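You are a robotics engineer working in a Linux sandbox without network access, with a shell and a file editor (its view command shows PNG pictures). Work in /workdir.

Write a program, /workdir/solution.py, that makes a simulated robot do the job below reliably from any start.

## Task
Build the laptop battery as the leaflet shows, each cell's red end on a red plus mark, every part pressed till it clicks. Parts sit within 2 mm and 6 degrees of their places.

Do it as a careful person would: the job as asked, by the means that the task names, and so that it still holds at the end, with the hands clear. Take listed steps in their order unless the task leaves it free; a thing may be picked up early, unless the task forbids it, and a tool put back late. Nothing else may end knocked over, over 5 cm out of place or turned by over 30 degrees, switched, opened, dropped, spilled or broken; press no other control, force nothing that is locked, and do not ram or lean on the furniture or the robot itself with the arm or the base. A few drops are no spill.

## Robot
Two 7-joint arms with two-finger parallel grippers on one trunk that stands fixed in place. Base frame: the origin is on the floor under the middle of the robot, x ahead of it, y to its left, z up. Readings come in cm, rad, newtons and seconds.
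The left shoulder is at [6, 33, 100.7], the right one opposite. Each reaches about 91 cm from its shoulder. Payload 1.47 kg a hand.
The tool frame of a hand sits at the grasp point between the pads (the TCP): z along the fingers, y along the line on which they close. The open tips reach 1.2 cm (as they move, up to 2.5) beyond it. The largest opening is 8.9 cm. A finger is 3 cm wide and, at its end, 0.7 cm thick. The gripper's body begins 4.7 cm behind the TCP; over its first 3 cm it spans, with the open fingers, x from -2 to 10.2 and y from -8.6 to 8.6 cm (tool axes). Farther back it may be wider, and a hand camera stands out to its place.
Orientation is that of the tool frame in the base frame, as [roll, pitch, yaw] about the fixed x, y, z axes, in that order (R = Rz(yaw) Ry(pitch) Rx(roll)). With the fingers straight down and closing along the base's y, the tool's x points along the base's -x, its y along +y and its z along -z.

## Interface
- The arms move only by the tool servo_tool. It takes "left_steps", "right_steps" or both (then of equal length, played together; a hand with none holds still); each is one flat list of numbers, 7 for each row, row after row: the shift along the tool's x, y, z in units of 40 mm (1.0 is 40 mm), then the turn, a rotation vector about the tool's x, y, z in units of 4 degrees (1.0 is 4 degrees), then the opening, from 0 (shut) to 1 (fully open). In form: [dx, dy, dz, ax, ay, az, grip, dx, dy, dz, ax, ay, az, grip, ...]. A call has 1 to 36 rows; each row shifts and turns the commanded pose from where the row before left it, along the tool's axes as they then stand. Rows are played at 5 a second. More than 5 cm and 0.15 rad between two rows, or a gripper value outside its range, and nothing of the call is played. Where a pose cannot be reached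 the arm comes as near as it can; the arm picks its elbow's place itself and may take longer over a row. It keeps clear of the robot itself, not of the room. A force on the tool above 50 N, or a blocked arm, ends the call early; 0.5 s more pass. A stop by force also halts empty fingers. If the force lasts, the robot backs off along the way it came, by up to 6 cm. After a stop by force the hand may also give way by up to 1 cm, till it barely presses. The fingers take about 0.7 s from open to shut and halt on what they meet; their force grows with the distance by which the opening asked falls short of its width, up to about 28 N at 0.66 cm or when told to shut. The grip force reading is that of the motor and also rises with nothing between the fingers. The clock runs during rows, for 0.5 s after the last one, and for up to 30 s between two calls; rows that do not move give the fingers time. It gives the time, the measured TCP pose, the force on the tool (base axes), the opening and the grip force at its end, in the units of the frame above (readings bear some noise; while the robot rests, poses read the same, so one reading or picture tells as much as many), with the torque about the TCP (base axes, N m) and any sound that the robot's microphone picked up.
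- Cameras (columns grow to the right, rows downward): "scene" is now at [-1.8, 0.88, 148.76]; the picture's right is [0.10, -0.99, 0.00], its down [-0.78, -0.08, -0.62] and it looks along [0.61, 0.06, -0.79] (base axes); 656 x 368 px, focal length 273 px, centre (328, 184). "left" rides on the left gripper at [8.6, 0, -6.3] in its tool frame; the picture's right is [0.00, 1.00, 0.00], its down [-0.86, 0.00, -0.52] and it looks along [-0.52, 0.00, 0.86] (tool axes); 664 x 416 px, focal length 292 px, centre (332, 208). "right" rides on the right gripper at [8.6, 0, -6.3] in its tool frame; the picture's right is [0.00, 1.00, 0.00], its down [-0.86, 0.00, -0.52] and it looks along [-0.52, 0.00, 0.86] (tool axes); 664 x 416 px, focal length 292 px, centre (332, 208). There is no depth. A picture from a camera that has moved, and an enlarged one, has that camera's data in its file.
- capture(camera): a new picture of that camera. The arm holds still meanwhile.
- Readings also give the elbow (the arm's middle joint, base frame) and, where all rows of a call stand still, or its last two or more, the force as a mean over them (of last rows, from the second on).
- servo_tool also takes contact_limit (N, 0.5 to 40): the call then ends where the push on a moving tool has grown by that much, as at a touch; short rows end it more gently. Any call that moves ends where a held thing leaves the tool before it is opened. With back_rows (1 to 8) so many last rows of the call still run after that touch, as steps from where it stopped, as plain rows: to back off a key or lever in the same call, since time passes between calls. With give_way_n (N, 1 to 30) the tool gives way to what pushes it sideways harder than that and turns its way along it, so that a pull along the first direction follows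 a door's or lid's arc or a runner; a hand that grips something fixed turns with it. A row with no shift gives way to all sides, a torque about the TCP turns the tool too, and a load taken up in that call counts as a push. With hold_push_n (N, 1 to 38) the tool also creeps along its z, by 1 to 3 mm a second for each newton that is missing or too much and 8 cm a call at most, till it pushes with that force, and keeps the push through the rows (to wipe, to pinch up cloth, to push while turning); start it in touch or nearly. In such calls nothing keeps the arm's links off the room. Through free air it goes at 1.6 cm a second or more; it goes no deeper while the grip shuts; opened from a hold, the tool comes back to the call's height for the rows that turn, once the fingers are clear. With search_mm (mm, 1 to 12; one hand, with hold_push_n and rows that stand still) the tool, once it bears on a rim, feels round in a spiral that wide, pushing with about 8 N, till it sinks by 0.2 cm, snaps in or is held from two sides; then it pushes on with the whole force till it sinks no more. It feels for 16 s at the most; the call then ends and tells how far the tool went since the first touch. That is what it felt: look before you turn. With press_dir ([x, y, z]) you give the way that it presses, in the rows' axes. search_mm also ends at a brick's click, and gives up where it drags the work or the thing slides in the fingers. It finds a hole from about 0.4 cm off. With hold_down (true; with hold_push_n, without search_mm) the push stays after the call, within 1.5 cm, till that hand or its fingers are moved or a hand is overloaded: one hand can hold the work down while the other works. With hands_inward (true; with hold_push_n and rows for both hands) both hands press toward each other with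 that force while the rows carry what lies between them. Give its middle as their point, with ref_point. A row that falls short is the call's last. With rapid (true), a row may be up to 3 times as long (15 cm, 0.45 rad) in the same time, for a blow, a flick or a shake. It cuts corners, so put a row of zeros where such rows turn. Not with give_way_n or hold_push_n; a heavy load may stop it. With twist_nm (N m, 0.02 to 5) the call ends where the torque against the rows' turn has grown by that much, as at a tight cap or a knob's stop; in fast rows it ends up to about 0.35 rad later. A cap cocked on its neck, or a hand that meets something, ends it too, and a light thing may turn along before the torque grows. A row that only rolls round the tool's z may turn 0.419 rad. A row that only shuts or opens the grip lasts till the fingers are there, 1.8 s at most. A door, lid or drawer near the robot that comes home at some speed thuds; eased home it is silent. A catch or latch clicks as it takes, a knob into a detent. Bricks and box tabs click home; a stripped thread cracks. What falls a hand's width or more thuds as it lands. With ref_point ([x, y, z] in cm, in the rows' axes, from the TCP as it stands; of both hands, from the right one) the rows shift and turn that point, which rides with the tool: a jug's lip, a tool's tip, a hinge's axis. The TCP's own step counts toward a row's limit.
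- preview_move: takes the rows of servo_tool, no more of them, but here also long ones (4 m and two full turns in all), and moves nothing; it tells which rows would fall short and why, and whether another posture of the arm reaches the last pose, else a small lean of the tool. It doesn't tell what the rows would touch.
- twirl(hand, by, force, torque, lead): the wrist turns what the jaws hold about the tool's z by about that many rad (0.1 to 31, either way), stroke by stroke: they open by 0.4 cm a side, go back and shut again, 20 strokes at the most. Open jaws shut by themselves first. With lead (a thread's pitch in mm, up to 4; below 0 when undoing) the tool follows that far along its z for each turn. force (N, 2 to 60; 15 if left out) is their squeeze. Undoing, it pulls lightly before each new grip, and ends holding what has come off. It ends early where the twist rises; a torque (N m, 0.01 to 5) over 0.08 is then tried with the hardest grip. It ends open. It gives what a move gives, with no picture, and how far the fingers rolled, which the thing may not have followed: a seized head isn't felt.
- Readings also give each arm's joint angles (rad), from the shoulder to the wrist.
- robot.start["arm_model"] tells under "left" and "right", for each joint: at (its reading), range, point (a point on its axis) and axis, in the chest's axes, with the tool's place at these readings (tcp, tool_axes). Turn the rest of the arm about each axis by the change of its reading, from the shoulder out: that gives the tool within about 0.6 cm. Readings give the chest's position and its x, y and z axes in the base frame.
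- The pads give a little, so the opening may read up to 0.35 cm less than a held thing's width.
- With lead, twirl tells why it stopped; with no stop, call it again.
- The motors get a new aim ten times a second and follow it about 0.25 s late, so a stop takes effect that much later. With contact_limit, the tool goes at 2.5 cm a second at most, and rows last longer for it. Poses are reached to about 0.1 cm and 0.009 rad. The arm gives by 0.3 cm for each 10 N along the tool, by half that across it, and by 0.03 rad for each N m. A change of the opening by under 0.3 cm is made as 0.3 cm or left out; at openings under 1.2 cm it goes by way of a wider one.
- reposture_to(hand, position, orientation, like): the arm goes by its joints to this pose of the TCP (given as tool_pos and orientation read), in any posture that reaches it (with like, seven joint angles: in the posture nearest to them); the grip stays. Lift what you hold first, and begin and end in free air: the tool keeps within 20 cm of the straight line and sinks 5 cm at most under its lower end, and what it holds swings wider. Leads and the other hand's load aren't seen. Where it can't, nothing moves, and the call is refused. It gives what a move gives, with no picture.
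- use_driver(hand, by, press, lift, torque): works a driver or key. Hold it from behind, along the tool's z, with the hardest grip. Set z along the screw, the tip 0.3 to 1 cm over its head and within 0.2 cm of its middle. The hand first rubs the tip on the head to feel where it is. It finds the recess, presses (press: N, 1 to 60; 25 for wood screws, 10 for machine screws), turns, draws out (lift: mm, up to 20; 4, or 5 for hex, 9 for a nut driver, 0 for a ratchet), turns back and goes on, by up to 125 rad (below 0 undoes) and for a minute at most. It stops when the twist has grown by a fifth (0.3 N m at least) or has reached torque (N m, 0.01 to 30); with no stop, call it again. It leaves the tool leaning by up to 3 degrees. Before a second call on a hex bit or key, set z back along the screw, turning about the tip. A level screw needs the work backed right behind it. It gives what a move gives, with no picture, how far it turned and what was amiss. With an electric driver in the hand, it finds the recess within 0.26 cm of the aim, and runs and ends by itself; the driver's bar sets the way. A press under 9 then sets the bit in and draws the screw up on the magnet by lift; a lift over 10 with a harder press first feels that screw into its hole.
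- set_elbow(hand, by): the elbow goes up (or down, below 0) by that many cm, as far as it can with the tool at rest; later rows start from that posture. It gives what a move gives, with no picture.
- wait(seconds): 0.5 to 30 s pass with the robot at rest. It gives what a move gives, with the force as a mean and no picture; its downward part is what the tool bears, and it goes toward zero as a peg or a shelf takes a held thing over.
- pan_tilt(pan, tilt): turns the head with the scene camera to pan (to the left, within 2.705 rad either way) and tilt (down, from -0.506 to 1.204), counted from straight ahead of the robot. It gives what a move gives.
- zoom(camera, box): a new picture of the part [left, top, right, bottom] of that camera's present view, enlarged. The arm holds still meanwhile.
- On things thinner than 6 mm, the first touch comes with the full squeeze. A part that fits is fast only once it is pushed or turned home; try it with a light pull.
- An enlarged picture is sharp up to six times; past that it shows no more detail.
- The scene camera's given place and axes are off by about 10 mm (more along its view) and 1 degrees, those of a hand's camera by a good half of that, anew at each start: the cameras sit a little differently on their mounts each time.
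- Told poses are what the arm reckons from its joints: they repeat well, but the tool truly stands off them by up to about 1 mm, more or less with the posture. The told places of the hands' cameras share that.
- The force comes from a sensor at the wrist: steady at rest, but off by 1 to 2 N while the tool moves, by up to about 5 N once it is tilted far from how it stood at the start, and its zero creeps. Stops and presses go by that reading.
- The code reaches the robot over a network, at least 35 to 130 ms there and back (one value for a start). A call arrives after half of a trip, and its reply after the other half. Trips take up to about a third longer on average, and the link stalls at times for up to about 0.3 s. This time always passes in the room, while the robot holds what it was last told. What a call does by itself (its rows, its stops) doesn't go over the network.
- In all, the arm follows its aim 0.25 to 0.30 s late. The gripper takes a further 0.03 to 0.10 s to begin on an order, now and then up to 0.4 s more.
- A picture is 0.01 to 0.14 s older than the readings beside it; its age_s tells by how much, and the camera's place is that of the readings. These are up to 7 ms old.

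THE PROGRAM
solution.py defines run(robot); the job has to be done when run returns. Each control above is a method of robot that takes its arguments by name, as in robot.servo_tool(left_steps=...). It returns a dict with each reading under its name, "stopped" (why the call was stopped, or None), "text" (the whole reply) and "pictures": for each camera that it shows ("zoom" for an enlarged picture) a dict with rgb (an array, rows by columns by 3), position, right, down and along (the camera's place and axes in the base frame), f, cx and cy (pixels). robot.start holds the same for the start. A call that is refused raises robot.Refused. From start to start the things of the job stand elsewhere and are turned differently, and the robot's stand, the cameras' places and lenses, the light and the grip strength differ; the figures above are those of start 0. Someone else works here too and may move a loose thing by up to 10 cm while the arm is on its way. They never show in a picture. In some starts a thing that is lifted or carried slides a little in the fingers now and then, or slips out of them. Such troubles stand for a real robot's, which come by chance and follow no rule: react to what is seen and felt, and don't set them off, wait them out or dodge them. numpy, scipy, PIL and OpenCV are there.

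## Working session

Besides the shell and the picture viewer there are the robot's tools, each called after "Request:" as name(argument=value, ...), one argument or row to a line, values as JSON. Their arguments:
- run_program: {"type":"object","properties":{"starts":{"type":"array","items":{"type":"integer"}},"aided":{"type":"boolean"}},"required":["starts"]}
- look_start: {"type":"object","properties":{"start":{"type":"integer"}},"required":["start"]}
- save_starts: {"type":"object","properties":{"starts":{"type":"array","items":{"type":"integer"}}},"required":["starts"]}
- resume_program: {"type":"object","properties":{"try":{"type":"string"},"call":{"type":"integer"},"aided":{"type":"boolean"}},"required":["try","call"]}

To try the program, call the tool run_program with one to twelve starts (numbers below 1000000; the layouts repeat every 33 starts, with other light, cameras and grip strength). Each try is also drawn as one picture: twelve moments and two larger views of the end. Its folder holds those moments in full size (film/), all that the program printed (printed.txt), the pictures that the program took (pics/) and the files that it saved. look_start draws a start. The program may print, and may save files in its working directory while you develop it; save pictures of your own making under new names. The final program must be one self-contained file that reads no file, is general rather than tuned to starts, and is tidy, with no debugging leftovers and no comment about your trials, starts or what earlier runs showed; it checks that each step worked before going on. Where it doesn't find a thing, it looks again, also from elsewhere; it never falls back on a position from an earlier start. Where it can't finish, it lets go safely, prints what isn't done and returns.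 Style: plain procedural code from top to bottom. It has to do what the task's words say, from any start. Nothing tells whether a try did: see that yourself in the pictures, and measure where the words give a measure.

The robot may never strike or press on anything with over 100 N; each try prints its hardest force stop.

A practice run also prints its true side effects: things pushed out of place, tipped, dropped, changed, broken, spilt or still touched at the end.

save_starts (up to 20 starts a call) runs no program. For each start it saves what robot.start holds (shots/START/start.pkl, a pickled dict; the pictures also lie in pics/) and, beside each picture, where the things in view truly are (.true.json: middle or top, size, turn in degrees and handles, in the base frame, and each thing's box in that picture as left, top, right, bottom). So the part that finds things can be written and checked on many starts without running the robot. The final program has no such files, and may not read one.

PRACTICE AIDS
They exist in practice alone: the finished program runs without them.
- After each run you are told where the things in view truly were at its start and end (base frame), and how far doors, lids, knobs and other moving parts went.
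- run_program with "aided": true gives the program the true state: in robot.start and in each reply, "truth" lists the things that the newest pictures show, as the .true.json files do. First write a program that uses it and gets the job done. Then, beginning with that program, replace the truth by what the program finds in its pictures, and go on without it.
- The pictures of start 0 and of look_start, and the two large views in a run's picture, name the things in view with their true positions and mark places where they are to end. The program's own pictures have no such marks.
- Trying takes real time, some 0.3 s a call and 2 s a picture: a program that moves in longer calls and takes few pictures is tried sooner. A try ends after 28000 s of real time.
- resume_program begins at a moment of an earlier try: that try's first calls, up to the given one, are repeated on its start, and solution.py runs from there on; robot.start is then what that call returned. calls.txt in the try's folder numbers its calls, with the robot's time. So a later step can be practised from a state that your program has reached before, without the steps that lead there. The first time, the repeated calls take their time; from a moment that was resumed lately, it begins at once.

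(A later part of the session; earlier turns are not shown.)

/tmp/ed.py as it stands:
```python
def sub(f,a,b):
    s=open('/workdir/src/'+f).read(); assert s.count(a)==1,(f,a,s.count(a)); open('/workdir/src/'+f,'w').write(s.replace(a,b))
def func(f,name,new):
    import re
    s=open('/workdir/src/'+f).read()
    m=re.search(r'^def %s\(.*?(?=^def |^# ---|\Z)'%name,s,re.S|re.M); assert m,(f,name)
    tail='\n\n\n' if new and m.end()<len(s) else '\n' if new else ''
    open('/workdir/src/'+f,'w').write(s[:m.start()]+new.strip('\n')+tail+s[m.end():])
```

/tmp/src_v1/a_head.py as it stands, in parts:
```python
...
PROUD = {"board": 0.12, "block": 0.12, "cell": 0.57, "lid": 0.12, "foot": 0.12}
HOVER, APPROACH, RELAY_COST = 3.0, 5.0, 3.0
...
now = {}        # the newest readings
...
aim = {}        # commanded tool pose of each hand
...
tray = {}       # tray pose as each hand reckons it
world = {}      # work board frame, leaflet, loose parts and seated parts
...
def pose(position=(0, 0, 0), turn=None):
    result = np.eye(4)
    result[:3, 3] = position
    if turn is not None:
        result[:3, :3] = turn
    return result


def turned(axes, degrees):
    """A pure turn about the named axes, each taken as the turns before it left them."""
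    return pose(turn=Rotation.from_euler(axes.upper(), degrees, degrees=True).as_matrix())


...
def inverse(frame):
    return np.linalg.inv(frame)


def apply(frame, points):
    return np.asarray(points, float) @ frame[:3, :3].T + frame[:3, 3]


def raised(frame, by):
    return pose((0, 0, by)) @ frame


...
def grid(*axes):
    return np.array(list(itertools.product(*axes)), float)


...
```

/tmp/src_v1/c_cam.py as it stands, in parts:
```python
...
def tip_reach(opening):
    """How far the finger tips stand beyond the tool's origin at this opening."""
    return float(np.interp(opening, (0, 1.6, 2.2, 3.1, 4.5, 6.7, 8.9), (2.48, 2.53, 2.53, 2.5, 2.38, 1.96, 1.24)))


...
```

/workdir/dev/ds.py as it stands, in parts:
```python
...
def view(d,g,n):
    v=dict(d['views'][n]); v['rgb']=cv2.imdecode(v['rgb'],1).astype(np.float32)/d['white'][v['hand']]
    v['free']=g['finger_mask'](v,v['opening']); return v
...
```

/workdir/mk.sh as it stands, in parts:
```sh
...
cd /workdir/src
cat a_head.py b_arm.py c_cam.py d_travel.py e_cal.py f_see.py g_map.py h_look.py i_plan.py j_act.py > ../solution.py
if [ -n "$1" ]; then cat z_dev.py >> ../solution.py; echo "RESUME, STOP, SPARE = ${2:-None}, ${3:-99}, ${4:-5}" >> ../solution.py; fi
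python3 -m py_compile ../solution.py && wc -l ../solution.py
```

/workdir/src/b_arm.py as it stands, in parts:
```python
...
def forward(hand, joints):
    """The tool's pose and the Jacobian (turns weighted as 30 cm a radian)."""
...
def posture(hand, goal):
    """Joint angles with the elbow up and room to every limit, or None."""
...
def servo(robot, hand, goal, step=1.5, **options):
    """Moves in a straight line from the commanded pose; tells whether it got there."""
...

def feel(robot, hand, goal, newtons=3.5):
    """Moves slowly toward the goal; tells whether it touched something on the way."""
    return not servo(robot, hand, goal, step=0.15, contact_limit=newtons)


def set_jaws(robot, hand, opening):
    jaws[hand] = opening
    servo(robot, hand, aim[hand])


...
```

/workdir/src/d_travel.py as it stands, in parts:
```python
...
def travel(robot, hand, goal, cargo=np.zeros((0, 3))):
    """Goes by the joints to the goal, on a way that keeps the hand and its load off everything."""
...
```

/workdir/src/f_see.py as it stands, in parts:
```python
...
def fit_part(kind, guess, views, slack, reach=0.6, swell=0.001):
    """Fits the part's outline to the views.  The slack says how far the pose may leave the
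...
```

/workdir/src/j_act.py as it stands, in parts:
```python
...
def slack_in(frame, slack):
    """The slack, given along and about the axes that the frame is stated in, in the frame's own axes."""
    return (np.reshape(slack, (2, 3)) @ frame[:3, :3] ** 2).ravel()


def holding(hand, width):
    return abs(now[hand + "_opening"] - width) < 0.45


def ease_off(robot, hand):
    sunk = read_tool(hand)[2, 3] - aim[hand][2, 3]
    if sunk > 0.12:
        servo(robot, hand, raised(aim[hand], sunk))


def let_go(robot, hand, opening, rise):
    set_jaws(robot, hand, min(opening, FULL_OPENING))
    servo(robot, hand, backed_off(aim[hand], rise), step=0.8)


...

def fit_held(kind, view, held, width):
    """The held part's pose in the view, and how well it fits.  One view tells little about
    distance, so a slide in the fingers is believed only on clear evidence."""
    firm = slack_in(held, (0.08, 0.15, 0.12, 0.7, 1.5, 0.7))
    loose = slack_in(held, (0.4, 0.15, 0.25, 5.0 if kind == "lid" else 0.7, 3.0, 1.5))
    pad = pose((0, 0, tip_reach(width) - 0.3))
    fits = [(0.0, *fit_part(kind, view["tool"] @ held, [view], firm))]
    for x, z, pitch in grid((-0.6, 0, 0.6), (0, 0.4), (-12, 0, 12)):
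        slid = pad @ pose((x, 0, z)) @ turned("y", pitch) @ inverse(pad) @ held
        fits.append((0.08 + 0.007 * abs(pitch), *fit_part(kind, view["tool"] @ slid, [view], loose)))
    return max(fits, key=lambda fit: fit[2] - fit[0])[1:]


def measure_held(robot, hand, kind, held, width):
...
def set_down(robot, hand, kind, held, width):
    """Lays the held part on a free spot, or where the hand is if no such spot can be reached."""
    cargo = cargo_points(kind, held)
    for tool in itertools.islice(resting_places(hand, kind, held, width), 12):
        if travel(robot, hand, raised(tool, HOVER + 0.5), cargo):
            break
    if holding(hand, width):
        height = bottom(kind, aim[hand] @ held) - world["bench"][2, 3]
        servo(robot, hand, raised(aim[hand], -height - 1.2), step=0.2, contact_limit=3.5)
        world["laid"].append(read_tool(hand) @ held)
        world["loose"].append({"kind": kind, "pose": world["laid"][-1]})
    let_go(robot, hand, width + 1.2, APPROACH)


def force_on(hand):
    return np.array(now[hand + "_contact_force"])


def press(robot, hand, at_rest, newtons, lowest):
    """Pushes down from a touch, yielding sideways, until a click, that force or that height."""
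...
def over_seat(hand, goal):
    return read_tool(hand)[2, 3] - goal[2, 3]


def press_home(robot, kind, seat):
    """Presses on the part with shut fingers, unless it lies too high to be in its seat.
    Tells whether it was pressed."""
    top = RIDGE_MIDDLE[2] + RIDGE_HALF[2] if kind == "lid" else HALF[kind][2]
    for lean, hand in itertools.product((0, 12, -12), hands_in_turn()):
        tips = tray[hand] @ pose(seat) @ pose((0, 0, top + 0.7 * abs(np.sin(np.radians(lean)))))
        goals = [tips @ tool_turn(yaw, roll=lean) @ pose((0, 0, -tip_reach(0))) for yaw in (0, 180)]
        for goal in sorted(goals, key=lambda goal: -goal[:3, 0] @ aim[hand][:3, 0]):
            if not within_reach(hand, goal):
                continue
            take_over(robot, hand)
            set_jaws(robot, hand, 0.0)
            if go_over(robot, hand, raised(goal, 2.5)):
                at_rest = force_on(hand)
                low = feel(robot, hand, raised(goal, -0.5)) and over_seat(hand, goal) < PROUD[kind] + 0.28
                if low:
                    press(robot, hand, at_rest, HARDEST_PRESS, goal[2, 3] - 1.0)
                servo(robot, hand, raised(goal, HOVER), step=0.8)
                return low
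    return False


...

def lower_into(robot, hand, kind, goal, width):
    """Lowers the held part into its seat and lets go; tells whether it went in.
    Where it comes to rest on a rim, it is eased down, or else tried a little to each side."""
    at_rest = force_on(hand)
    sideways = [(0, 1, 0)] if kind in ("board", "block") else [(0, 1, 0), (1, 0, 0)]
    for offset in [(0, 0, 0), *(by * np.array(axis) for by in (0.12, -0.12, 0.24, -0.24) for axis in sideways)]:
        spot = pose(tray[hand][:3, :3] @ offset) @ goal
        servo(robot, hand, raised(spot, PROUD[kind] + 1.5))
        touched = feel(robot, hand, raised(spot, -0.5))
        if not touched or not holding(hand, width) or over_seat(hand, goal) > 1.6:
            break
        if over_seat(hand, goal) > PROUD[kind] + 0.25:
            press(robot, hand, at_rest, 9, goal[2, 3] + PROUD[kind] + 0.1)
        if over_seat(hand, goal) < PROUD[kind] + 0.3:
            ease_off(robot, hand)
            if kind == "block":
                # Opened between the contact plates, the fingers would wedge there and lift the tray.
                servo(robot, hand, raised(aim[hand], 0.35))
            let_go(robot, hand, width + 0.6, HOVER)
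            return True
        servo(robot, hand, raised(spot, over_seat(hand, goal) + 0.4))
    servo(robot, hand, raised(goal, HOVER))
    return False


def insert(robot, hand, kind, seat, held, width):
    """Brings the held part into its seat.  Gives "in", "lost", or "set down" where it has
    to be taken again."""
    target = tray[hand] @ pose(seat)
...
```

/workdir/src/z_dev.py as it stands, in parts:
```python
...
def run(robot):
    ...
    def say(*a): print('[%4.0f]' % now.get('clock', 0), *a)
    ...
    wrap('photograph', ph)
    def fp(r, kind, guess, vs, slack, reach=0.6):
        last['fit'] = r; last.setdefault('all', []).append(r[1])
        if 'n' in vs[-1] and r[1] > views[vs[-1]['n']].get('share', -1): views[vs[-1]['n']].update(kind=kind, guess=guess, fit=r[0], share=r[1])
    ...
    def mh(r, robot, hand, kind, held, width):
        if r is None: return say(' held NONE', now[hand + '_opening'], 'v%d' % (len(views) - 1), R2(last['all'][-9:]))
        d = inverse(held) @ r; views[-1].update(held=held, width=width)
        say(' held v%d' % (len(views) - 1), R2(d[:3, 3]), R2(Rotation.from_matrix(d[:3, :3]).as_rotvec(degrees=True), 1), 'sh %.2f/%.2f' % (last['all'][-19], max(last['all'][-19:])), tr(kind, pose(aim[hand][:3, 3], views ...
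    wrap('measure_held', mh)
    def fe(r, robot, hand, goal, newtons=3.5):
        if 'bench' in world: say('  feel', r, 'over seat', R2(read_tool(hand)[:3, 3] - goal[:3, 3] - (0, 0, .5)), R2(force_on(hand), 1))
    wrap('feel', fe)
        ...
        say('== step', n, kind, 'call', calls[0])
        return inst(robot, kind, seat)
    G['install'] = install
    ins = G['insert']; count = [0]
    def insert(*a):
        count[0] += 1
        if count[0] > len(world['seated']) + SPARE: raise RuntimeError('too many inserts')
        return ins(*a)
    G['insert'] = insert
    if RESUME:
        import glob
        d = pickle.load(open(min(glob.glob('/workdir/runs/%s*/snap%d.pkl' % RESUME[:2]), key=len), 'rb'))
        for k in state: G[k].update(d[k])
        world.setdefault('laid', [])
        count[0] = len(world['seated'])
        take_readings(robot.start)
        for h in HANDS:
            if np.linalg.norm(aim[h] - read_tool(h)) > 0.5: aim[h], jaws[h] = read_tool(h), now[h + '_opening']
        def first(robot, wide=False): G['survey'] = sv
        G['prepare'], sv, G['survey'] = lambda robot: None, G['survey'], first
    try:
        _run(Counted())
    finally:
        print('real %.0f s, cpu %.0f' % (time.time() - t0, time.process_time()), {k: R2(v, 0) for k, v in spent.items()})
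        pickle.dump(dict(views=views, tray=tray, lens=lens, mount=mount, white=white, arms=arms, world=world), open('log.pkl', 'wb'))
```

```bash
cd /tmp; cat > e1.py <<'EOF'
from ed import *
func('j_act.py','fit_held','''
def fit_held(kind, view, held, width):
    """The held part's pose in the view, and how well it fits.  One view tells little about
    distance, so a slide in the fingers is believed only on clear evidence."""
    slack = slack_in(held, (0.4, 0.15, 0.25, 5.0 if kind == "lid" else 0.7, 3.0, 1.5))
    pad = pose((0, 0, tip_reach(width) - 0.3))
    fits = []
    for x, z, pitch in grid((0, -0.6, 0.6), (0, 0.4), (0, -12, 12)):
        slid = pad @ pose((x, 0, z)) @ turned("y", pitch) @ inverse(pad) @ held
        frame, share = fit_part(kind, view["tool"] @ slid, [view], slack, swell=0.05)
        fits.append((share - 0.13 * np.hypot(x, z) - 0.007 * abs(pitch), frame, share))
    return max(fits, key=lambda fit: fit[0])[1:]
''')
func('j_act.py','lower_into','''
def lower_into(robot, hand, kind, goal, width):
    """Lowers the held part into its seat and lets go; tells whether it went in.
    Where it comes to rest on a rim, it is eased down, or else tried a little to each side."""
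    at_rest = force_on(hand)
    along, across = tray[hand][:3, :2].T
    # The block goes down a little ahead of its stop rib and is then slid back to it.
    ahead, axes = (0.25 * along, [across]) if kind == "block" else (0 * along, [across, along])
    for offset in [0 * along] + [side * by * axis for by in (0.09, 0.18, 0.27) for axis in axes for side in (1, -1)]:
        spot = pose(ahead + offset) @ goal
        servo(robot, hand, raised(spot, PROUD[kind] + 1.5))
        touched = feel(robot, hand, raised(spot, -0.5))
        if not touched or not holding(hand, width) or over_seat(hand, goal) > 1.6:
            break
        if over_seat(hand, goal) > PROUD[kind] + 0.25:
            press(robot, hand, at_rest, 9, goal[2, 3] + PROUD[kind] + 0.1)
        if over_seat(hand, goal) < PROUD[kind] + 0.3:
            ease_off(robot, hand)
            if kind == "block":
                feel(robot, hand, pose((0, 0, 0.15) - ahead) @ aim[hand], step=0.06)
                # Opened between the contact plates, the fingers would wedge there and lift the tray.
                servo(robot, hand, raised(aim[hand], 0.2))
            let_go(robot, hand, width + 0.6, HOVER)
            return True
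        servo(robot, hand, raised(spot, over_seat(hand, goal) + 0.4))
    servo(robot, hand, raised(goal, HOVER))
    return False
''')
sub('b_arm.py','''def feel(robot, hand, goal, newtons=3.5):''','''def feel(robot, hand, goal, step=0.15):''')
sub('b_arm.py','''step=0.15, contact_limit=newtons)''','''step=step, contact_limit=3.5)''')
sub('j_act.py','''                low = feel(robot, hand, raised(goal, -0.5)) and over_seat(hand, goal) < PROUD[kind] + 0.28
''','''                high = feel(robot, hand, raised(goal, PROUD[kind] + 0.4), step=0.2)
                low = not high and feel(robot, hand, raised(goal, -0.5), step=0.06)
                low = low and over_seat(hand, goal) < PROUD[kind] + 0.28
''')
sub('j_act.py','''        servo(robot, hand, raised(aim[hand], -height - 1.2), step=0.2, contact_limit=3.5)
''','''        feel(robot, hand, raised(aim[hand], -height - 1.2))
''')
sub('z_dev.py','''def fe(r, robot, hand, goal, newtons=3.5):
        if 'bench' in world: say(''','''def fe(r, robot, hand, goal, step=0):
        if 'bench' in world and (r or step == 0): say(''')
sub('z_dev.py',"def fp(r, kind, guess, vs, slack, reach=0.6):","def fp(r, kind, guess, vs, slack, reach=0.6, swell=0):")
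sub('z_dev.py',"(last['all'][-19], max(last['all'][-19:]))","(last['all'][-18], max(last['all'][-18:]))")
sub('z_dev.py','''    G['insert'] = insert
''','''    G['insert'] = insert
    rng = np.random.default_rng(int(abs(robot.start['left_tool_pos'][0] * 1000)) + SEED)
    go = G['go_over']; drops = []
    def go_over(robot, hand, goal, cargo=np.zeros((0, 3))):
        if len(cargo) and np.linalg.norm(goal[:3, 3] - aim[hand][:3, 3]) > 3 and rng.random() < DROP and drops.count(len(world['seated'])) < 1:
            drops.append(len(world['seated']))
            part = rng.choice([0.0, 0.5, 0.7, 0.85, 0.93, 1.0])
            js = np.array(now[hand + '_joint angles']); je = posture(hand, goal)
            mid = forward(hand, js + part * (je - js))[0]
            ok = part == 0 or travel(robot, hand, mid, cargo)
            w = now[hand + '_opening']
            set_jaws(robot, hand, w + 0.8); servo(robot, hand, raised(aim[hand], 3)); set_jaws(robot, hand, 0.0)
            say('   TESTDROP', part, ok, R2(apply(inverse(world['bench']), apply(mid, (0, 0, 2.5))), 1))
            return False
        return go(robot, hand, goal, cargo)
    G['go_over'] = go_over
''')
s=open('/workdir/mk.sh').read().replace('RESUME, STOP, SPARE = ${2:-None}, ${3:-99}, ${4:-5}','RESUME, STOP, SPARE, DROP, SEED = ${2:-None}, ${3:-99}, ${4:-5}, ${5:-0}, ${6:-0}'); open('/workdir/mk.sh','w').write(s)
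EOF
python3 e1.py; cd /workdir; ./mk.sh dev None 99 25 0.35 0
```

```text
1519 ../solution.py
```

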